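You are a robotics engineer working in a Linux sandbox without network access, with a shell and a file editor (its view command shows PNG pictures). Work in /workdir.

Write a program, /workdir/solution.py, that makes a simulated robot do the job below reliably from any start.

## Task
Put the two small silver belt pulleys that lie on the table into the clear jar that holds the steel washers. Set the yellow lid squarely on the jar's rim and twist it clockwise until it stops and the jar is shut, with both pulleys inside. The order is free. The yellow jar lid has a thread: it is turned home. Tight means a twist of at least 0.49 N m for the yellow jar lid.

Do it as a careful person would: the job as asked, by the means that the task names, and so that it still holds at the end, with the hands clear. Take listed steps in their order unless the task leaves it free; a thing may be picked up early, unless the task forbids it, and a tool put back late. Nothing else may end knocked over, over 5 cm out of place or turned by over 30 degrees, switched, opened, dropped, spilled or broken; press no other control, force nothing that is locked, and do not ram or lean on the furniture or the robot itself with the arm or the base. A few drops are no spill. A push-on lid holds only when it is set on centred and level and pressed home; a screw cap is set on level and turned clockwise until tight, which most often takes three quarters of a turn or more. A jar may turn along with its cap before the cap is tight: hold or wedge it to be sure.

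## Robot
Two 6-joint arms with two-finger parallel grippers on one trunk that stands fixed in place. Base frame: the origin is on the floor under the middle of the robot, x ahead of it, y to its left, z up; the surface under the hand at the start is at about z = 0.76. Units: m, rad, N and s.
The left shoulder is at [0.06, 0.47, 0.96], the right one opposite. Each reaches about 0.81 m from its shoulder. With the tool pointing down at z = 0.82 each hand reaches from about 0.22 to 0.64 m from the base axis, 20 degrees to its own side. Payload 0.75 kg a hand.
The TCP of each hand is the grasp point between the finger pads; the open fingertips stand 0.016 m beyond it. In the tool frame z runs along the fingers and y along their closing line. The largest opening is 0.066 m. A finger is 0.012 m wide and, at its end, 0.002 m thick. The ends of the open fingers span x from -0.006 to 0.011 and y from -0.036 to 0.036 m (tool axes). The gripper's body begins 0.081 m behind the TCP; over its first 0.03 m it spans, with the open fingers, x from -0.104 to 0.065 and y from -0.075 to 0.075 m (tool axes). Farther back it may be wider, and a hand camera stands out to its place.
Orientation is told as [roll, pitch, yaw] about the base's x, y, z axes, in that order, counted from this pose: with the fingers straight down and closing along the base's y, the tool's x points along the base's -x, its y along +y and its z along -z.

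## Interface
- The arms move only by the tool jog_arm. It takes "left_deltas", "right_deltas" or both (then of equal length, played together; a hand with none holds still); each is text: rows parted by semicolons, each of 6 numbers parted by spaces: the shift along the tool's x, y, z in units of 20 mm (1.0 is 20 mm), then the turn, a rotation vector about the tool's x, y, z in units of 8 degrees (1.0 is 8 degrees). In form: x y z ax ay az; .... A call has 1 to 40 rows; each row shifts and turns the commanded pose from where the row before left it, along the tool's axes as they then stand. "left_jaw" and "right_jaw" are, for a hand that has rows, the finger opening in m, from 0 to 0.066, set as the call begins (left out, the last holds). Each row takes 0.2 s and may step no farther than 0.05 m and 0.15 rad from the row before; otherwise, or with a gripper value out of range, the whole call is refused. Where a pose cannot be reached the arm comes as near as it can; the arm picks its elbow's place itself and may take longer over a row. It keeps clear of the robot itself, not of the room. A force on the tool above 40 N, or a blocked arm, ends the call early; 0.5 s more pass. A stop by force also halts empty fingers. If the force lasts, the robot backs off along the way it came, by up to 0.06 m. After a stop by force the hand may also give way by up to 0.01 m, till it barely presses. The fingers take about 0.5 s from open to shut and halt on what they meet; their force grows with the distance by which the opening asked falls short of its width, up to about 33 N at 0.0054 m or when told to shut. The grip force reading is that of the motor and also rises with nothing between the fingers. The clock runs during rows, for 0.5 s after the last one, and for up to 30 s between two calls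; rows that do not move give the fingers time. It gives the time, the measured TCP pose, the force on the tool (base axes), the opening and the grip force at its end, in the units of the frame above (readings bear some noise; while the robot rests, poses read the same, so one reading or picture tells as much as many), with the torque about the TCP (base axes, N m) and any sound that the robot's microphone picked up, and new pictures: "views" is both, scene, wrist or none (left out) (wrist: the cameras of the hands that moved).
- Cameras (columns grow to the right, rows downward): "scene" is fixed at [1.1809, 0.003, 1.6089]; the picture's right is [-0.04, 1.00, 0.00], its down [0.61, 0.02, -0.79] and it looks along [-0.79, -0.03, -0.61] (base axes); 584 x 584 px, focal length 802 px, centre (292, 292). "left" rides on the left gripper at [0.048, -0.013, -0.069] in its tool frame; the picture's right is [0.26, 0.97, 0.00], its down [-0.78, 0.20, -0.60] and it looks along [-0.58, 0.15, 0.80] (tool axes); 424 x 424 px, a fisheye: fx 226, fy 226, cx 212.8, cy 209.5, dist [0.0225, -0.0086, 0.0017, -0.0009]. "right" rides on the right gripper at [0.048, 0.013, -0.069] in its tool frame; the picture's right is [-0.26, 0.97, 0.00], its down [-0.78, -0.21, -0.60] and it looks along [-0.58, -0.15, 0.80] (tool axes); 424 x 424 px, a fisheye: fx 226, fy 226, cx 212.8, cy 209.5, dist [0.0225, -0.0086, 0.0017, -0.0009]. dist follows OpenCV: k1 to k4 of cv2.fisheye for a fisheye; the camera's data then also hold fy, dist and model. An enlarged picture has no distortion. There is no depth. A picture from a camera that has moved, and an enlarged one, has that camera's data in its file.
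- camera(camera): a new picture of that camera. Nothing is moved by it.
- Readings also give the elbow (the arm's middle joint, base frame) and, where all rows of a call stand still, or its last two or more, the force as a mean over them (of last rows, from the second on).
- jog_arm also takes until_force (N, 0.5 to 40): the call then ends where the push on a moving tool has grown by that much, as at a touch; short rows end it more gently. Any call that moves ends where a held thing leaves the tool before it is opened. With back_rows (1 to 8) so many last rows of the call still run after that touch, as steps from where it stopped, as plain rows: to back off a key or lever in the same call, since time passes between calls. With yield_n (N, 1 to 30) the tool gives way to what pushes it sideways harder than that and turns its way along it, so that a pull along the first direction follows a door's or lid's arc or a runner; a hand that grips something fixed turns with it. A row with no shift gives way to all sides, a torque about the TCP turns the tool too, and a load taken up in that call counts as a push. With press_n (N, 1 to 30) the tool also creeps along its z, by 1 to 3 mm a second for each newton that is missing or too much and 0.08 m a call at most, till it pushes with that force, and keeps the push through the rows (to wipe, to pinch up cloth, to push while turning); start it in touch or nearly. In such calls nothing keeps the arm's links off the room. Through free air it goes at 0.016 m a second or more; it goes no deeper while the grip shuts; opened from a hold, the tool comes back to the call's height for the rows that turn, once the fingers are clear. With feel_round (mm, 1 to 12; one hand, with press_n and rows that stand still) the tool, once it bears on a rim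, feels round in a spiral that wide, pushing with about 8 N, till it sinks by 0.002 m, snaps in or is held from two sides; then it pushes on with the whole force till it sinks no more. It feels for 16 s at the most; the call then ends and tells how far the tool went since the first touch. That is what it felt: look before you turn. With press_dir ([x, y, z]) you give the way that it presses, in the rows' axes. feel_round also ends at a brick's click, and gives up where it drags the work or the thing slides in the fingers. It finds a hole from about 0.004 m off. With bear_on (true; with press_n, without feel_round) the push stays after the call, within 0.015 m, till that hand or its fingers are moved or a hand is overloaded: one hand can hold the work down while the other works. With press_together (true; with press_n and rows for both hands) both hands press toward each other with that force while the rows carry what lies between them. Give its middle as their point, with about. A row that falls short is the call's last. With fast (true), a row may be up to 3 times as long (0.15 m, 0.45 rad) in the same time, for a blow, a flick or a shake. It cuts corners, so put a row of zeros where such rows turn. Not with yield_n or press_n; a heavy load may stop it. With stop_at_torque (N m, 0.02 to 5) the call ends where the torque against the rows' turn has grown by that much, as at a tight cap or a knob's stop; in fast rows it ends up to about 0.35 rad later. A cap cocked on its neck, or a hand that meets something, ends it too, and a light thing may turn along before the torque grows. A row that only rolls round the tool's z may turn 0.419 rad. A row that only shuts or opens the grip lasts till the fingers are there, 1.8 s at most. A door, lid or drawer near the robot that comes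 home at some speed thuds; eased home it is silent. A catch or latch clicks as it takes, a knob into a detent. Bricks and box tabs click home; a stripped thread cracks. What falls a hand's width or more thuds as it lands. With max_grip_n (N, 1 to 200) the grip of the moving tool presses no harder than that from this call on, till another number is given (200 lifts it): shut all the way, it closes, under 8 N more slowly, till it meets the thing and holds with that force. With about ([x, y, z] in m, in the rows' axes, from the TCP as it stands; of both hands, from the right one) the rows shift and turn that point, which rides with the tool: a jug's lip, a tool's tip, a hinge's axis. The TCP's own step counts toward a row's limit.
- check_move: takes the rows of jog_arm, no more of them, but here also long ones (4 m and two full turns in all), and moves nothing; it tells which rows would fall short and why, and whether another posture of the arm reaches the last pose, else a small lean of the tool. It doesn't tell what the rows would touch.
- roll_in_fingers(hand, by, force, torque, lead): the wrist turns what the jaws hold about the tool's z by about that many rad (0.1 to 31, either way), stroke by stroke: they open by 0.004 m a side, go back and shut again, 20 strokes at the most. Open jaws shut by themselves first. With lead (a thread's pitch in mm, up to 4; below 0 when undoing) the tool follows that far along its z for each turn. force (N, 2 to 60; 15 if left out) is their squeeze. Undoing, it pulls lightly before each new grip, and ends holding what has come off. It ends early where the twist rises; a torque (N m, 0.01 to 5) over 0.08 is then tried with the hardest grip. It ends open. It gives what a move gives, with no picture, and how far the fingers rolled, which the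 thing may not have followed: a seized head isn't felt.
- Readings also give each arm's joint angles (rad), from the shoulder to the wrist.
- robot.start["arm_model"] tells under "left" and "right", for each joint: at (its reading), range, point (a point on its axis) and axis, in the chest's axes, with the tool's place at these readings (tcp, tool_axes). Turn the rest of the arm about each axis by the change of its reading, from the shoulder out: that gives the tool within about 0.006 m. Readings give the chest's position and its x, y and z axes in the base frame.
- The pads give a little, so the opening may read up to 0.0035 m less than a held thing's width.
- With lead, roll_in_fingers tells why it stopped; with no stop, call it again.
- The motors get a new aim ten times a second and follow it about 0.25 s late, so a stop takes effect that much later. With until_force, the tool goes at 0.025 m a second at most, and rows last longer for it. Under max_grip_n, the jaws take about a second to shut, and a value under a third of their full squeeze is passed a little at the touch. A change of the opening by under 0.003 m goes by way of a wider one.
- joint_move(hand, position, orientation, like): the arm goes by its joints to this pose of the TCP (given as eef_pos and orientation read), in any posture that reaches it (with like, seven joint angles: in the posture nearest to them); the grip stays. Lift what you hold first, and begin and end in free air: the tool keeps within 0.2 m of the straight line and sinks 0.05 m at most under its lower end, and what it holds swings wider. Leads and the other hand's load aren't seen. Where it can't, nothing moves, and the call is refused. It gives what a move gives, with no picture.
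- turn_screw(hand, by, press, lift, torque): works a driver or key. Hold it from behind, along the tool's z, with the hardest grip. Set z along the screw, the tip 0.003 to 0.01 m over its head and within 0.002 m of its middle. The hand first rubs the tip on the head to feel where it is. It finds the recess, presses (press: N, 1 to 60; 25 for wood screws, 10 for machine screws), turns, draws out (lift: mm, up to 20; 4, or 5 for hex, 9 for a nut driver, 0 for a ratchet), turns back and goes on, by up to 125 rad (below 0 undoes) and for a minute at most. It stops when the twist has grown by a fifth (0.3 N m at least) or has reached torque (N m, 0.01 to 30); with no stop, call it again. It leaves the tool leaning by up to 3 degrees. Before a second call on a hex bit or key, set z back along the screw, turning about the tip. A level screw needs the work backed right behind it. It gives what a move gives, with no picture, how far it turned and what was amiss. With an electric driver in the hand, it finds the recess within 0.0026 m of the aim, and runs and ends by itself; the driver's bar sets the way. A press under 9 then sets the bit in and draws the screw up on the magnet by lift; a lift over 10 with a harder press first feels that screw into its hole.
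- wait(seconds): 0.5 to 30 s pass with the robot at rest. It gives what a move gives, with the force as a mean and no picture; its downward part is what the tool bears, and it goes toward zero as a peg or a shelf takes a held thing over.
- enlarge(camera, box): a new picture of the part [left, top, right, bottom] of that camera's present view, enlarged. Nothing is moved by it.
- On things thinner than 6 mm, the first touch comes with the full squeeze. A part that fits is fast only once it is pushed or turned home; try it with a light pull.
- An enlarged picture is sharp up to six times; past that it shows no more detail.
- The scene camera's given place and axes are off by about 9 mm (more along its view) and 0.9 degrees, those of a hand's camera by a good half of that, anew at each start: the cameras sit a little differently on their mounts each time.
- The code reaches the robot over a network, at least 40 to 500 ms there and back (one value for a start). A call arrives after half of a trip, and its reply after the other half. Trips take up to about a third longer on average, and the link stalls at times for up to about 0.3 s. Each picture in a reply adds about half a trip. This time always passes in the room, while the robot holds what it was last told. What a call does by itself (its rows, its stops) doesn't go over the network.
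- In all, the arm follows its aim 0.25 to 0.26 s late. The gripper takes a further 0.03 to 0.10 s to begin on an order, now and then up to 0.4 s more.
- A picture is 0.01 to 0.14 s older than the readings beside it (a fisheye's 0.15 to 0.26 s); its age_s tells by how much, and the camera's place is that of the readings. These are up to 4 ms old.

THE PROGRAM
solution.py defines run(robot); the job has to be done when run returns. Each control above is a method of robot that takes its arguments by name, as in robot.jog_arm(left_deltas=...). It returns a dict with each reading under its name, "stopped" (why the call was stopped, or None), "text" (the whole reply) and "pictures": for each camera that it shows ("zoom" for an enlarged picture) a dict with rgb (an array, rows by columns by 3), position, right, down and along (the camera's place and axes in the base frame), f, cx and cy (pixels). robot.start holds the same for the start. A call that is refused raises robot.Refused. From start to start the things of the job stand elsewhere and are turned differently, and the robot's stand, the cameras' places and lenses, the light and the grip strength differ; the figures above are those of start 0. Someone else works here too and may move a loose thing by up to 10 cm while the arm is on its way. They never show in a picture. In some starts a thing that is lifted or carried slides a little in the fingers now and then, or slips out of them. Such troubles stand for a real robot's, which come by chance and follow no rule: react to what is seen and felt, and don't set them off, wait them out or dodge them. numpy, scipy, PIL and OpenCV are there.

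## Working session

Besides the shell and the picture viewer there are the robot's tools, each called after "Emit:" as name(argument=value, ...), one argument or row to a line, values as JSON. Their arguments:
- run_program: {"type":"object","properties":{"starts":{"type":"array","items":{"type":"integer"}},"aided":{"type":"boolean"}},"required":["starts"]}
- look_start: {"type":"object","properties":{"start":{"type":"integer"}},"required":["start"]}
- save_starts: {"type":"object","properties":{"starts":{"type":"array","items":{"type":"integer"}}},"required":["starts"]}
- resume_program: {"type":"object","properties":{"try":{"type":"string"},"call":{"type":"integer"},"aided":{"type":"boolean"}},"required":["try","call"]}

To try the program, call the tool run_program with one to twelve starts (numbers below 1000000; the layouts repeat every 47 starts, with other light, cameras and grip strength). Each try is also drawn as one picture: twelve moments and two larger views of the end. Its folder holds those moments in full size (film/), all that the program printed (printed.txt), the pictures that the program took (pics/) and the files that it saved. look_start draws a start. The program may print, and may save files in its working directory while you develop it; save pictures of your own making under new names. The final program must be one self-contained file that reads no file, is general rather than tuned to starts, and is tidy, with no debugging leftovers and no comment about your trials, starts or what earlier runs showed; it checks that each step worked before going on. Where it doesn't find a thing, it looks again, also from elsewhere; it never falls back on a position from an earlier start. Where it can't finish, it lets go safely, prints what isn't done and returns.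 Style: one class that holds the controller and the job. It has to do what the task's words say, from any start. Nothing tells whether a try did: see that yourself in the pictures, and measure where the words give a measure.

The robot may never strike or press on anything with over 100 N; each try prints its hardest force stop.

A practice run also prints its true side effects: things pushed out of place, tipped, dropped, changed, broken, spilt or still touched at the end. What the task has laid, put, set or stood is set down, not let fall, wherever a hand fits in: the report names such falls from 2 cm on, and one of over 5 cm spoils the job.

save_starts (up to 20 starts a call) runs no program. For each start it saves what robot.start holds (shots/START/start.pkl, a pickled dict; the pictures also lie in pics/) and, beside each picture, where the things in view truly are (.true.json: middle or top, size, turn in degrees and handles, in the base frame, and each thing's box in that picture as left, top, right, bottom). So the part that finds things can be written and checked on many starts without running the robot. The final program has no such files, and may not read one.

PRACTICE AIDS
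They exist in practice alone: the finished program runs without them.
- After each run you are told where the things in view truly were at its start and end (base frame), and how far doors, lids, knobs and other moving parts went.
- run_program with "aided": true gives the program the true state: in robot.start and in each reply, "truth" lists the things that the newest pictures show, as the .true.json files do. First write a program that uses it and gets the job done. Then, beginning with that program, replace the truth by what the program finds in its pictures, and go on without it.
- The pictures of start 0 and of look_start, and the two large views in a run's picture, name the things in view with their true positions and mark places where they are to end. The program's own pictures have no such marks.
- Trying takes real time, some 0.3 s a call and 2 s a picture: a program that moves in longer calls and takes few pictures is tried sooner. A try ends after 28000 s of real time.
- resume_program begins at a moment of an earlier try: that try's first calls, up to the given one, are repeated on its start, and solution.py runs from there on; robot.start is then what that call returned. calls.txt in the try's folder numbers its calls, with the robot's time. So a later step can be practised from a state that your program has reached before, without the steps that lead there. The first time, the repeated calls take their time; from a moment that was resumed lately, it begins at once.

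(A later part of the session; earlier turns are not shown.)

View /workdir/dev/m.png

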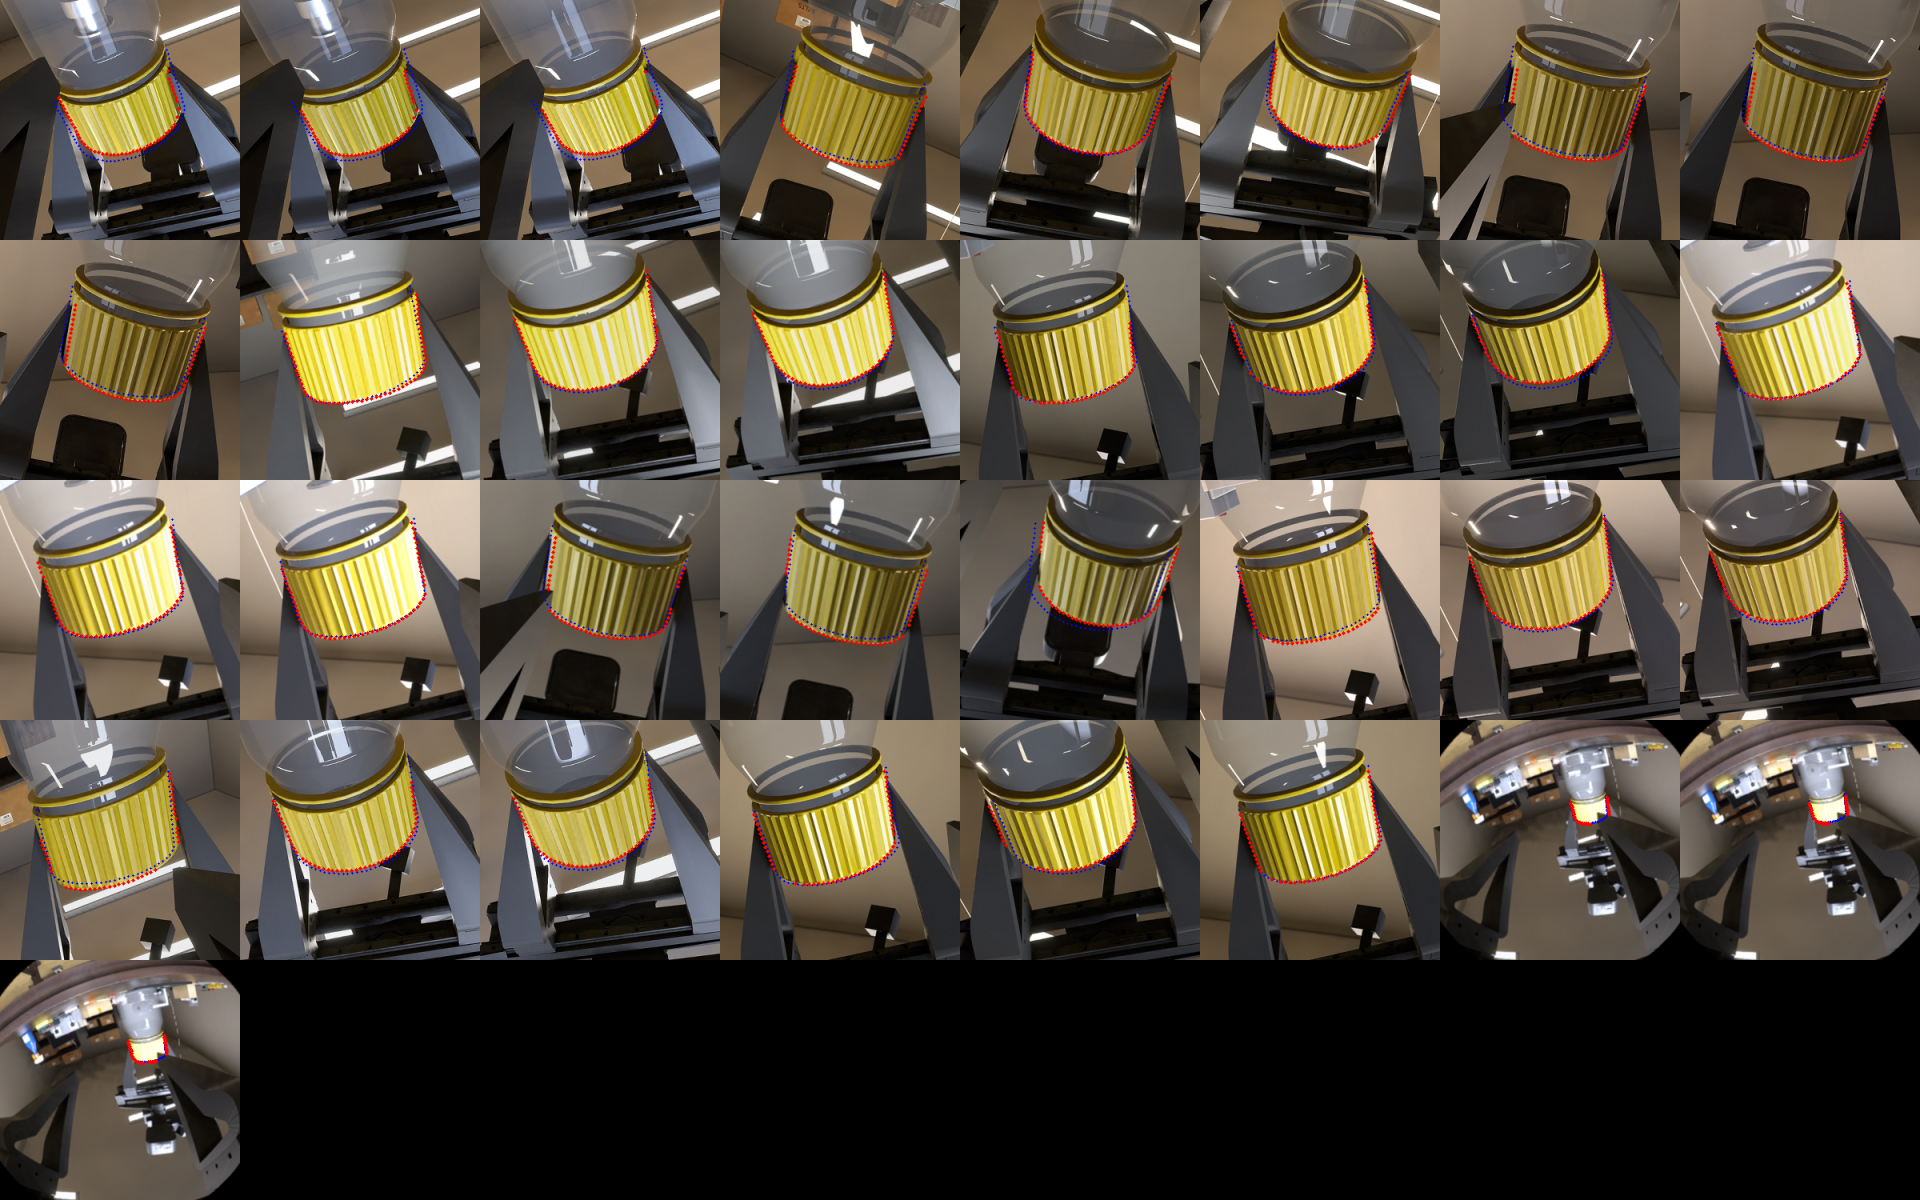

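```bash
cd /workdir/dev; wc job.py; sed -n 1,480p job.py
```

```text
 1012  6233 53497 job.py
"""Puts two belt pulleys into the jar of washers and screws its yellow lid tight."""
import itertools
import warnings
from collections import namedtuple

import cv2
import numpy as np
from scipy.ndimage import gaussian_filter1d, grey_closing
from scipy.optimize import least_squares
from scipy.spatial.transform import Rotation

HANDS = ("left", "right")
PULLEYS = ("first pulley", "second pulley")
UP = np.array([0.0, 0.0, 1.0])
LEVEL = 1 - UP
FINGERS_DOWN = np.diag([-1.0, 1.0, -1.0])
TABLE = 0.76
CRUISE = TABLE + 0.145       # TCP height at which a hand and its load clear the jar
DECK = (0.2, 0.84)           # front and top of the robot's own deck
OPEN = 0.066
JOINTS = [0, 1, 3, 4, 5, 6]  # the joints of the arm model that move
WRIST_TO_TCP = 0.2
WRIST_REACH = 0.568          # farther out the elbow is so straight that friction trips the force stop
SLANT_REACH = 0.67           # level distance from the shoulder with the fingers leaning outward
PLUMB_REACH = 0.54           # ... with the fingers straight down
MEETING = np.array([0.43, 0.12, TABLE + 0.052])  # where the left hand offers the jar to the right one
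SEAT = 0.072                 # height of the seated lid's lower edge above the jar's foot
HOOK = 0.18                  # tilt at which the lid is hooked over the neck
THREAD = 4.55                # how far the lid turns on the jar from seated to tight
TIGHT = 0.72                 # N m as read: well above the 0.49 asked, for friction shows in the reading

# Radius and height of each kind of thing.
SIZE = {"pulley": (0.009, 0.016), "lid": (0.027, 0.030),
        "jar": (0.029, 0.096), "capped jar": (0.029, 0.102)}
# What the cameras measure of it (top disc, whole lid, yellow neck ring, ring and lid), as level
# circles from the lowest up: radius, and height above the thing's foot.
OUTLINE = {"pulley": [(0.00907, 0.016)], "lid": [(0.0266, 0.0002), (0.0266, 0.0296)],
           "jar": [(0.0251, 0.0657)], "capped jar": [(0.026, 0.0645), (0.0266, 0.0715), (0.0266, 0.1008)]}
# How far below its top a thing is held, and at which z of the tool.
HOLD = {"pulley": (0.007, 0.011), "lid": (0.011, 0.006),
        "jar": (0.011, 0.006), "capped jar": (0.012, 0.005)}
OPENING = {"pulley": 0.04, "lid": OPEN, "jar": OPEN, "capped jar": OPEN}
# Straight edges of a shut finger as its hand's camera sees them: both ends (tool frame), samples.
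FINGER_EDGES = [((0.00887, 0.00278, 0.01405), (0.01500, 0.01625, -0.01640), 14),
                ((0.00655, -0.00002, 0.01585), (0.00072, -0.00009, 0.01570), 5),
                ((-0.00233, 0.00020, 0.01260), (-0.02609, 0.00690, -0.05307), 16)]
# Expected size of an arm's errors: joint zeros, base shift, shift and turn of the camera mount.
ARM_DOUBT = [0.013, 0.007, 0.008, 0.04, 0.035, 0.06] + [0.006] * 3 + [0.0045, 0.003, 0.006] + [0.006] * 3

# A thing in a hand: its foot in the tool frame, and the tool's axes and its foot when it was taken.
Hold = namedtuple("Hold", "name offset rot origin")


def turn(vector):
    return cv2.Rodrigues(np.asarray(vector, float))[0]


def turn_vector(matrix):
    return Rotation.from_matrix(matrix).as_rotvec()


def attitude(heading, lean):
    """Tool axes with a level closing line and the fingers leaning from the plumb toward heading."""
    return turn(UP * heading) @ turn([0, -lean, 0]) @ FINGERS_DOWN


def apart(a, b):
    return np.linalg.norm((np.asarray(a) - b)[..., :2], axis=-1)


def unit(vectors):
    return vectors / (np.linalg.norm(vectors, axis=-1, keepdims=True) + 1e-12)


def lens_gain(picture, angle):
    return 1 + sum(k * angle ** (2 * i + 2) for i, k in enumerate(picture["dist"]))


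def project(picture, camera, points):
    """Pixels at which a camera (place, axes) sees the points."""
    local = (points - camera[0]) @ camera[1]
    if picture.get("model") == "fisheye":
        aside = np.hypot(local[..., 0], local[..., 1]) + 1e-12
        angle = np.arctan2(aside, local[..., 2]).clip(0, 1.6)
        scale = angle * lens_gain(picture, angle) / aside
    else:
        scale = 1 / np.maximum(local[..., 2], 1e-3)
    focal = [picture["f"], picture.get("fy", picture["f"])]
    return local[..., :2] * scale[..., None] * focal + [picture["cx"] - 0.5, picture["cy"] - 0.5]


def sight_line(picture, camera, pixel):
    focal = [picture["f"], picture.get("fy", picture["f"])]
    flat = (pixel + 0.5 - [picture["cx"], picture["cy"]]) / focal
    if picture.get("model") == "fisheye":
        angle = np.linalg.norm(flat)
        flat = unit(flat) * np.tan(angle / lens_gain(picture, angle))
    return camera[1] @ unit(np.r_[flat, 1])


def given_camera(picture):
    axes = np.array([picture["right"], picture["down"], picture["along"]], float).T
    return np.array(picture["position"], float), Rotation.from_matrix(axes).as_matrix()


def sample(image, pixels):
    return cv2.remap(image.astype(np.float32), pixels.astype(np.float32), None, cv2.INTER_LINEAR)


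def disc(radius, hole=-1):
    size = int(radius)
    distance = np.hypot(*np.mgrid[-size:size + 1, -size:size + 1])
    return ((distance <= radius) & (distance > hole)).astype(np.uint8)


def mean_over(image, shape):
    return cv2.filter2D(image.astype(np.float32), -1, shape / np.float32(shape.sum()))


def yellowness(image):
    red, green, blue = np.moveaxis(image.astype(np.float32), -1, 0)
    return (green - blue - 0.7 * np.abs(red - green)) / (330 - np.abs(green + blue - 300))


class JarJob:
    """Controller and job. One Kalman filter holds the errors of both arms and the places of the
    things; each look through a hand's camera refines it. A step that fails raises RuntimeError."""

    def __init__(self, robot):
        self.robot = robot
        self.reading = robot.start
        self.kind = {"lid": "lid", "jar": "jar", PULLEYS[0]: "pulley", PULLEYS[1]: "pulley"}
        self.part = {hand: np.arange(15) + 15 * i for i, hand in enumerate(HANDS)}
        self.part.update({name: np.arange(3) + 30 + 3 * i for i, name in enumerate(self.kind)})
        self.state = np.zeros(42)
        self.cov = np.diag(np.r_[ARM_DOUBT, ARM_DOUBT, np.ones(12)] ** 2)
        self.standing = {}   # things whose place is known, and whether a hand's camera has seen them there
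        self.cleared = []    # places from which things were taken
        self.surveyed = set()
        self.done = set()
        self.home = None     # where the jar stood before a hand took it
        self.excess = 0.0    # how much farther the lid has been turned than its thread takes
        self.arm, self.shoulder, self.mount, self.joints, self.command = {}, {}, {}, {}, {}
        self.side = {hand: np.zeros(6, int) for hand in HANDS}
        self.held = dict.fromkeys(HANDS)
        for hand in HANDS:
            model, chest = robot.start["arm_model"][hand], np.array(robot.start["chest position"])
            arm = {key: np.array(model[key], float)[JOINTS] for key in ("at", "range", "point", "axis")}
            arm.update(point=arm["point"] + chest, axis=unit(arm["axis"]), tcp=model["tcp"] + chest,
                       axes=Rotation.from_matrix(np.transpose(model["tool_axes"])).as_matrix())
            self.arm[hand], self.shoulder[hand] = arm, arm["point"][1]
            pos, rot = self.command[hand] = self.read_pose(hand)
            place, axes = given_camera(robot.start["pictures"][hand])
            self.mount[hand] = rot.T @ (place - pos), rot.T @ axes
        self.take_in(robot.start)

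    # ---- kinematics ----

    def forward(self, hand, joints):
        """Place, axes and Jacobian of the tool."""
        arm, rot, shift, axes, points = self.arm[hand], np.eye(3), np.zeros(3), [], []
        for axis, point, angle in zip(arm["axis"], arm["point"], joints - arm["at"]):
            axes.append(rot @ axis)
            points.append(rot @ point + shift)
            rot = rot @ turn(axis * angle)
            shift = points[-1] - rot @ point
        pos = rot @ arm["tcp"] + shift
        return pos, rot @ arm["axes"], np.hstack([np.cross(axes, pos - points), axes]).T

    def inverse(self, hand, pos, rot, joints):
        for _ in range(40):
            at, axes, jacobian = self.forward(hand, joints)
            miss = np.r_[pos - at, turn_vector(rot @ axes.T)]
            if np.abs(miss).max() < 1e-6:
                break
            step = np.linalg.solve(jacobian.T @ jacobian + 1e-6 * np.eye(6), jacobian.T @ miss)
            joints = joints + step / max(1, np.abs(step).max() / 0.4)
        return joints

    def read_pose(self, hand):
        rot = Rotation.from_euler("xyz", self.reading[hand + "_orientation"]).as_matrix()
        return np.array(self.reading[hand + "_eef_pos"], float), rot @ FINGERS_DOWN

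    def tool(self, hand, errors=None):
        """Where the tool truly is."""
        errors = self.value(hand) if errors is None else errors
        pos, rot, _ = self.forward(hand, self.joints[hand] + errors[:6])
        return pos + errors[6:9], rot

    def lens(self, hand, slip):
        """The hand's camera in the tool frame."""
        return self.mount[hand][0] + slip[:3], turn(slip[3:]) @ self.mount[hand][1]

    def camera(self, hand, errors=None):
        errors = self.value(hand) if errors is None else errors
        (pos, rot), (place, axes) = self.tool(hand, errors), self.lens(hand, errors[9:])
        return pos + rot @ place, rot @ axes

    def joints_for(self, hand, pos, rot, near):
        """The joint readings at which the tool truly has this pose."""
        errors = self.value(hand)
        return self.inverse(hand, pos - errors[6:9], rot, near + errors[:6]) - errors[:6]

    def bearing(self, hand, pos):
        away = pos - self.shoulder[hand]
        return np.arctan2(away[1], away[0])

    def posture(self, hand, pos, rot, pitch=1.3):
        """Joint readings for a pose, elbow up, or None if it is out of easy reach."""
        arm = self.arm[hand]
        if np.linalg.norm(pos - WRIST_TO_TCP * rot[:, 2] - self.shoulder[hand]) > WRIST_REACH:
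            return None
        near = np.array([self.bearing(hand, pos) * arm["axis"][0, 2], 0.6, 1.1, 0, pitch, 0])
        joints = self.joints_for(hand, pos, rot, near)
        joints[5] = (joints[5] + np.pi) % (2 * np.pi) - np.pi
        room = np.minimum(joints - arm["range"][:, 0], arm["range"][:, 1] - joints).min()
        return joints if room > 0.06 and abs(joints[3]) < 1.2 and joints[4] / pitch > 0.2 else None

    # ---- motion ----

    def take_in(self, reply):
        self.reading = reply
        for hand in HANDS:
            near = np.array(reply[hand + "_joint angles"], float)[JOINTS]
            self.joints[hand] = self.inverse(hand, *self.read_pose(hand), near)

    def jog(self, hand, poses=(), rest=0, jaw=None, **options):
        """Leads the commanded pose through the poses and then rests for some rows."""
        rows, (pos, rot) = [], self.command[hand]
        for next_pos, next_rot in poses:
            shift, swing = next_pos - pos, turn_vector(rot.T @ next_rot)
            count = int(max(np.linalg.norm(shift) / 0.049, np.linalg.norm(swing) / 0.149)) + 1
            for i in range(count):
                axes = rot @ turn(swing * i / count)
                rows.append(np.r_[axes.T @ shift / 0.02, np.degrees(swing) / 8] / count)
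            pos, rot = next_pos, next_rot
        rows += [np.zeros(6)] * rest
        if jaw is not None:
            options[hand + "_jaw"] = jaw
        for batch in np.array_split(rows, (len(rows) + 39) // 40):
            options[hand + "_deltas"] = "; ".join(" ".join("%.5f" % v for v in row) for row in batch)
            self.take_in(self.robot.jog_arm(**options))
            if self.reading["stopped"]:
                self.command[hand] = self.read_pose(hand)
                raise RuntimeError(self.reading["stopped"])
        self.command[hand] = pos, rot

    def lead(self, hand, pos):
        """How far each joint's command must lead to overcome friction, on its present side."""
        lift = 0.006 + 0.072 * apart(pos, self.shoulder[hand])
        leads = np.array([[-0.003, -lift, -0.015, -0.003, -0.004, -0.003],
                          [0.003, -0.002, 0.002, 0.003, 0.004, 0.003]])
        return leads[self.side[hand], np.arange(6)]

    def move(self, hand, pos, rot=None, step=0.025, roll=0.0, **options):
        """Goes straight to a true pose; roll is the part of the turn that the last joint makes."""
        start, axes = self.tool(hand)
        rot = axes if rot is None else rot
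        swing = turn_vector(axes.T @ rot @ turn(-UP * roll))
        count = int(max(np.linalg.norm(pos - start) / step, (np.linalg.norm(swing) + abs(roll)) / 0.12)) + 1
        joints = latest = self.joints[hand]
        poses = []
        for share in np.arange(1, count + 1) / count:
            at = start + (pos - start) * share
            joints = self.joints_for(hand, at, axes @ turn(swing * share) @ turn(UP * roll * share), joints)
            going = np.abs(joints - latest) > 0.0007
            self.side[hand] = np.where(going, joints > latest, self.side[hand])
            latest = np.where(going, joints, latest)
            poses.append(self.forward(hand, joints + self.lead(hand, at))[:2])
        self.jog(hand, poses, rest=1, **options)

    def nudge(self, hand, toward=None, down=0.0, spin=(0, 0, 0)):
        """A small step down, round the tool's axes, and sideways to the plumb line through toward.
        The wrist makes that correction, since its joints have the least friction."""
        pos, rot = self.command[hand]
        miss = np.zeros(3) if toward is None else (toward - self.tool(hand)[0]).clip(-0.003, 0.003) * LEVEL
        swung = turn(0.7 * np.cross(rot[:, 2], miss) / WRIST_TO_TCP) @ rot
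        self.jog(hand, [(pos + WRIST_TO_TCP * (swung - rot)[:, 2] - down * UP, swung @ turn(spin))])

    def lower(self, hand, pos):
        """Creeps down to pos, or until something bears the hand; tells how far above pos it ends."""
        lags = []
        for _ in range(30):
            at = self.tool(hand)[0]
            lags.append(at[2] - self.command[hand][0][2])
            if lags[-1] - min(lags[-3:]) > 0.0048:
                self.nudge(hand, down=min(lags[-4:]) - lags[-1])
                break
            if at[2] - pos[2] < (0.0008 if apart(at, pos) < 0.0012 else -0.001):
                break
            self.nudge(hand, pos, np.clip(at[2] - pos[2], 0, 0.004))
        return at[2] - pos[2]

    def rise(self, hand, height=CRUISE):
        pos = self.tool(hand)[0]
        if pos[2] < height - 0.006:
            self.move(hand, np.r_[pos[:2], height], step=0.015)

    def travel(self, hand, pos, rot, **options):
        """Rises to the height of pos, or to cruising height, and then goes over to that pose."""
        self.rise(hand, min(pos[2], CRUISE))
        self.move(hand, pos, rot, roll=self.roll_to(hand, pos, rot), **options)

    def roll_to(self, hand, pos, rot):
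        """The turn about the tool's z that the last joint makes on the way to a pose."""
        arm, goal = self.arm[hand], self.posture(hand, pos, rot)
        if goal is None:
            raise RuntimeError("the %s hand can't reach far enough" % hand)
        return (goal[5] - self.joints[hand][5]) * np.sign(arm["axis"][5] @ arm["axes"][:, 2])

    def swing_to(self, hand, joints):
        """Changes the posture in free air, which also tells the commanded pose anew."""
        pos, rot, _ = self.forward(hand, joints)
        with warnings.catch_warnings():
            warnings.simplefilter("ignore")
            angles = Rotation.from_matrix(rot @ FINGERS_DOWN).as_euler("xyz")
        self.take_in(self.robot.joint_move(hand=hand, position=pos.tolist(), orientation=angles.tolist(),
                                           like=np.insert(joints, 2, 0).tolist()))
        self.command[hand] = self.read_pose(hand) if self.reading["stopped"] else (pos, rot)
        if self.reading["stopped"]:
            raise RuntimeError(self.reading["stopped"])

    def park(self, hand):
        pos = self.shoulder[hand] + [0.25, 0, 0.1]
        if np.linalg.norm(self.tool(hand)[0] - pos) > 0.04:
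            self.rise(hand, CRUISE + 0.04)
            self.swing_to(hand, self.posture(hand, pos, attitude(0, 0.3)))

    # ---- the filter ----

    def value(self, name):
        return self.state[self.part[name]]

    def assume(self, name, foot, doubt=(0.03, 0.03, 0.0003)):
        """Forgets where a thing was and takes it to be about here."""
        index = self.part[name]
        self.state[index] = foot
        self.cov[index], self.cov[:, index] = 0, 0
        self.cov[index, index] = np.square(doubt)

    def absorb(self, index, misfit):
        """Iterated Kalman update by a whitened misfit; refuses one that contradicts the state."""
        prior, cov = self.state[index], self.cov[np.ix_(index, index)]
        guess = prior
        for _ in range(3):
            miss = misfit(guess)
            slope = np.array([misfit(guess + nudge) - miss for nudge in 1e-5 * np.eye(len(index))]).T / 1e-5
            surprise = slope @ (guess - prior) - miss
            weight = np.linalg.inv(slope @ cov @ slope.T + np.eye(len(miss)))
            guess = prior + cov @ slope.T @ weight @ surprise
        if surprise @ weight @ surprise > 45:
            return False
        cross = self.cov[:, index] @ slope.T
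        self.state = self.state + cross @ weight @ surprise
        self.cov = self.cov - cross @ weight @ cross.T
        self.cov = (self.cov + self.cov.T) / 2
        return True

    # ---- vision ----

    def fit_mount(self, hand, pictures):
        """Finds how the camera sits on the hand from the edges of the open fingers."""
        edges = 0
        for picture in pictures:
            image = cv2.GaussianBlur(np.log(picture["rgb"].astype(np.float32) + 15), (0, 0), 1)
            down, right = np.gradient(image, axis=(0, 1))
            tensor = np.stack([right * right, 2 * right * down, down * down], -1).sum(2)
            strength = np.sqrt(tensor[..., 0] + tensor[..., 2]) + 0.03
            edges += tensor / (strength * cv2.dilate(strength, disc(2)) * len(pictures))[..., None]
        finger = np.vstack([np.linspace(*edge) for edge in FINGER_EDGES]) + [0, OPEN / 2, 0]
        along = np.vstack([[np.subtract(end, start)] * count for start, end, count in FINGER_EDGES])
        points, along = (np.vstack([half, half * [1, -1, 1]]) for half in (finger, along))
        lens = self.mount[hand]
        tangent = unit(project(pictures[0], lens, points + 0.01 * along) - project(pictures[0], lens, points))
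        normal = tangent[:, ::-1] * [1, -1]
        across, lengthwise = (v[:, [0, 0, 1]] * v[:, [0, 1, 1]] for v in (normal, tangent))

        def pixels(slip):
            return project(pictures[0], self.lens(hand, slip), points)

        shifts = np.mgrid[-15:16, -10:11, -20:21].reshape(3, -1).T * 0.001
        seen = sample(cv2.GaussianBlur(edges, (0, 0), 1.2), project(pictures[0], lens, points - shifts[:, None]))
        slip = np.r_[shifts[(seen * (across - lengthwise)).sum((1, 2)).argmax()], 0, 0, 0]
        for width in (4, 3, 2):
            lines = pixels(slip)[:, None] + np.linspace(-width, width, 81)[:, None] * normal[:, None]
            response = gaussian_filter1d((sample(edges, lines) * across[:, None]).sum(2), 20 / width)
            best = response.argmax(1)
            found = lines[np.arange(len(best)), best]
            good = (best > 0) & (best < 80) & (response.max(1) > 0.1)
            fit = least_squares(lambda s: np.r_[2 * ((pixels(s) - found) * normal).sum(1)[good], s / ARM_DOUBT[9:]],
                                slip, loss="cauchy", x_scale=0.001)
            slip = fit.x
        if (np.abs(fit.fun[:-6]) < 2).sum() > 0.7 * len(points):
            index = self.part[hand][9:]
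            self.state[index] = slip
            self.cov[np.ix_(index, index)] = 2 * np.linalg.inv(fit.jac.T @ fit.jac + 1e4 * np.eye(6))

    @staticmethod
    def silhouette(kind, picture, camera, foot):
        """Evenly spaced points along a thing's outline, relative to its foot.
        From below, that is the top and the sides of the lid's near wall."""
        circles, eye = OUTLINE[kind], camera[0] - foot
        below, half = eye[2] < circles[-1][1], np.pi
        if below:
            circles, half = circles[-2:], np.arccos(min(circles[-1][0] / apart(eye, 0), 0.9))
        angle = np.arctan2(eye[1], eye[0]) + np.linspace(-half, half, 120, endpoint=False)
        model = np.vstack([np.c_[radius * np.cos(angle), radius * np.sin(angle), np.full(120, level)]
                           for radius, level in circles])
        pixels = project(picture, camera, foot + model)
        hull = cv2.convexHull(pixels.astype(np.float32), returnPoints=False)[:, 0]
        hull = np.r_[0, 120:240, 119] if below else np.r_[hull, hull[0]]
        way = np.r_[0, np.cumsum(np.linalg.norm(np.diff(pixels[hull], axis=0), axis=1))]
        stops = np.linspace(0, way[-1], 60, endpoint=False)
        return np.stack([np.interp(stops, way, column) for column in model[hull].T], 1)

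    def search(self, kind, picture, camera, centre, reach):
        """Rough places within reach of centre where a thing of this kind may stand, best first."""
        if kind in ("lid", "capped jar"):
            return self.search_lid(kind, picture, camera, centre, reach)
        steps = np.arange(-reach, reach, 0.001)
        feet = centre + np.stack(np.broadcast_arrays(steps[:, None], steps, 0), -1)
        plan = sample(picture["rgb"], project(picture, camera, feet + UP * OUTLINE[kind][0][1]))
        if kind == "jar":
            yellow = yellowness(cv2.GaussianBlur(plan, (0, 0), 0.8))
            line = ((cv2.morphologyEx(yellow, cv2.MORPH_TOPHAT, disc(6)) - 0.03) / 0.1).clip(0, 1) * (yellow > 0.08)
            score = np.max([mean_over(line, disc(r + 1.5, r - 1.5)) for r in (23, 25, 27)], 0)
            score -= mean_over(line, disc(17))
        else:
            white = cv2.morphologyEx(np.log(plan.min(2) + 25), cv2.MORPH_TOPHAT, np.ones((31, 31)))
            white = ((white - 0.2) / 0.5).clip(0, 2)
            score = mean_over(white * (plan.min(2) > 0.72 * plan.max(2)), disc(8.5, 3))
            score -= 3 * mean_over(white, disc(26, 16))
        found = []
        while score.max() > 0.25 and len(found) < 12:
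            found.append(feet[np.unravel_index(score.argmax(), score.shape)])
            score[apart(feet, found[-1]) < 0.02] = 0
        return found

    def search_lid(self, kind, picture, camera, centre, reach):
        middle = centre + UP * (OUTLINE[kind][0][1] + OUTLINE[kind][-1][1]) / 2
        distance = np.linalg.norm(middle - camera[0])
        yellow = yellowness(cv2.GaussianBlur(picture["rgb"], (0, 0), 1))
        for operation, radius in ((cv2.MORPH_CLOSE, 0.003), (cv2.MORPH_OPEN, 0.005)):
            yellow = cv2.morphologyEx(yellow, operation, disc(picture["f"] * radius / distance))
        found = []
        for level in (0.3, 0.2, 0.1):
            _, _, stats, middles = cv2.connectedComponentsWithStats((yellow > level).astype(np.uint8))
            for area, pixel in zip(stats[1:, cv2.CC_STAT_AREA], middles[1:]):
                line = sight_line(picture, camera, pixel)
                above = camera[0][2] > middle[2] + 0.04
                length = (middle - camera[0])[2] / line[2] if above else distance
                foot = centre + camera[0] + line * length - middle
                if length > 0 and np.linalg.norm(foot - centre) < reach:
                    rim = project(picture, camera, foot + self.silhouette(kind, picture, camera, foot))
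                    shape = cv2.moments(rim.astype(np.float32))
                    filled = area / max(shape["m00"], 1)
                    if not above:
                        centroid = np.array([shape["m10"], shape["m01"]]) / max(shape["m00"], 1)
                        foot = foot + (line - sight_line(picture, camera, centroid)) * length
                    if 0.4 < filled < 1.6:
                        found.append((abs(filled - 1), foot))
        found = [foot for _, foot in sorted(found, key=lambda entry: entry[0])]
        return [foot for i, foot in enumerate(found) if all(apart(foot, better) > 0.03 for better in found[:i])]

    def trace(self, kind, picture, camera, foot):
        """Finds a thing's outline near this place: model points, their pixels and outward normals.
        None where the picture doesn't show that shape."""
        points = self.silhouette(kind, picture, camera, foot)
        expected = project(picture, camera, foot + points)
        spokes = expected - expected.mean(0)
        size = np.linalg.norm(spokes, axis=1).mean()
        normal = unit(np.roll(expected, -1, 0) - np.roll(expected, 1, 0))[:, ::-1] * [1, -1]
        normal *= np.sign((normal * spokes).sum())
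        terms = np.c_[np.ones(len(points)), spokes]
        basis = (terms[:, :, None] * normal[:, None]).reshape(-1, 6)
        stiffness = np.diag(np.array([size, size, 0.02, 0.02, 0.02, 0.02]) ** -2.0)
        noise, warp = np.hypot(0.5, 0.008 * size), np.zeros(6)
        for width in (0.35 * size + 2, 0.12 * size + 2, 0.06 * size + 2):
            offsets = np.arange(-width - 0.15 * size, width + 0.15 * size, 0.2)
            lines = (expected + terms @ warp.reshape(3, 2))[:, None] + offsets[:, None] * normal[:, None]
```

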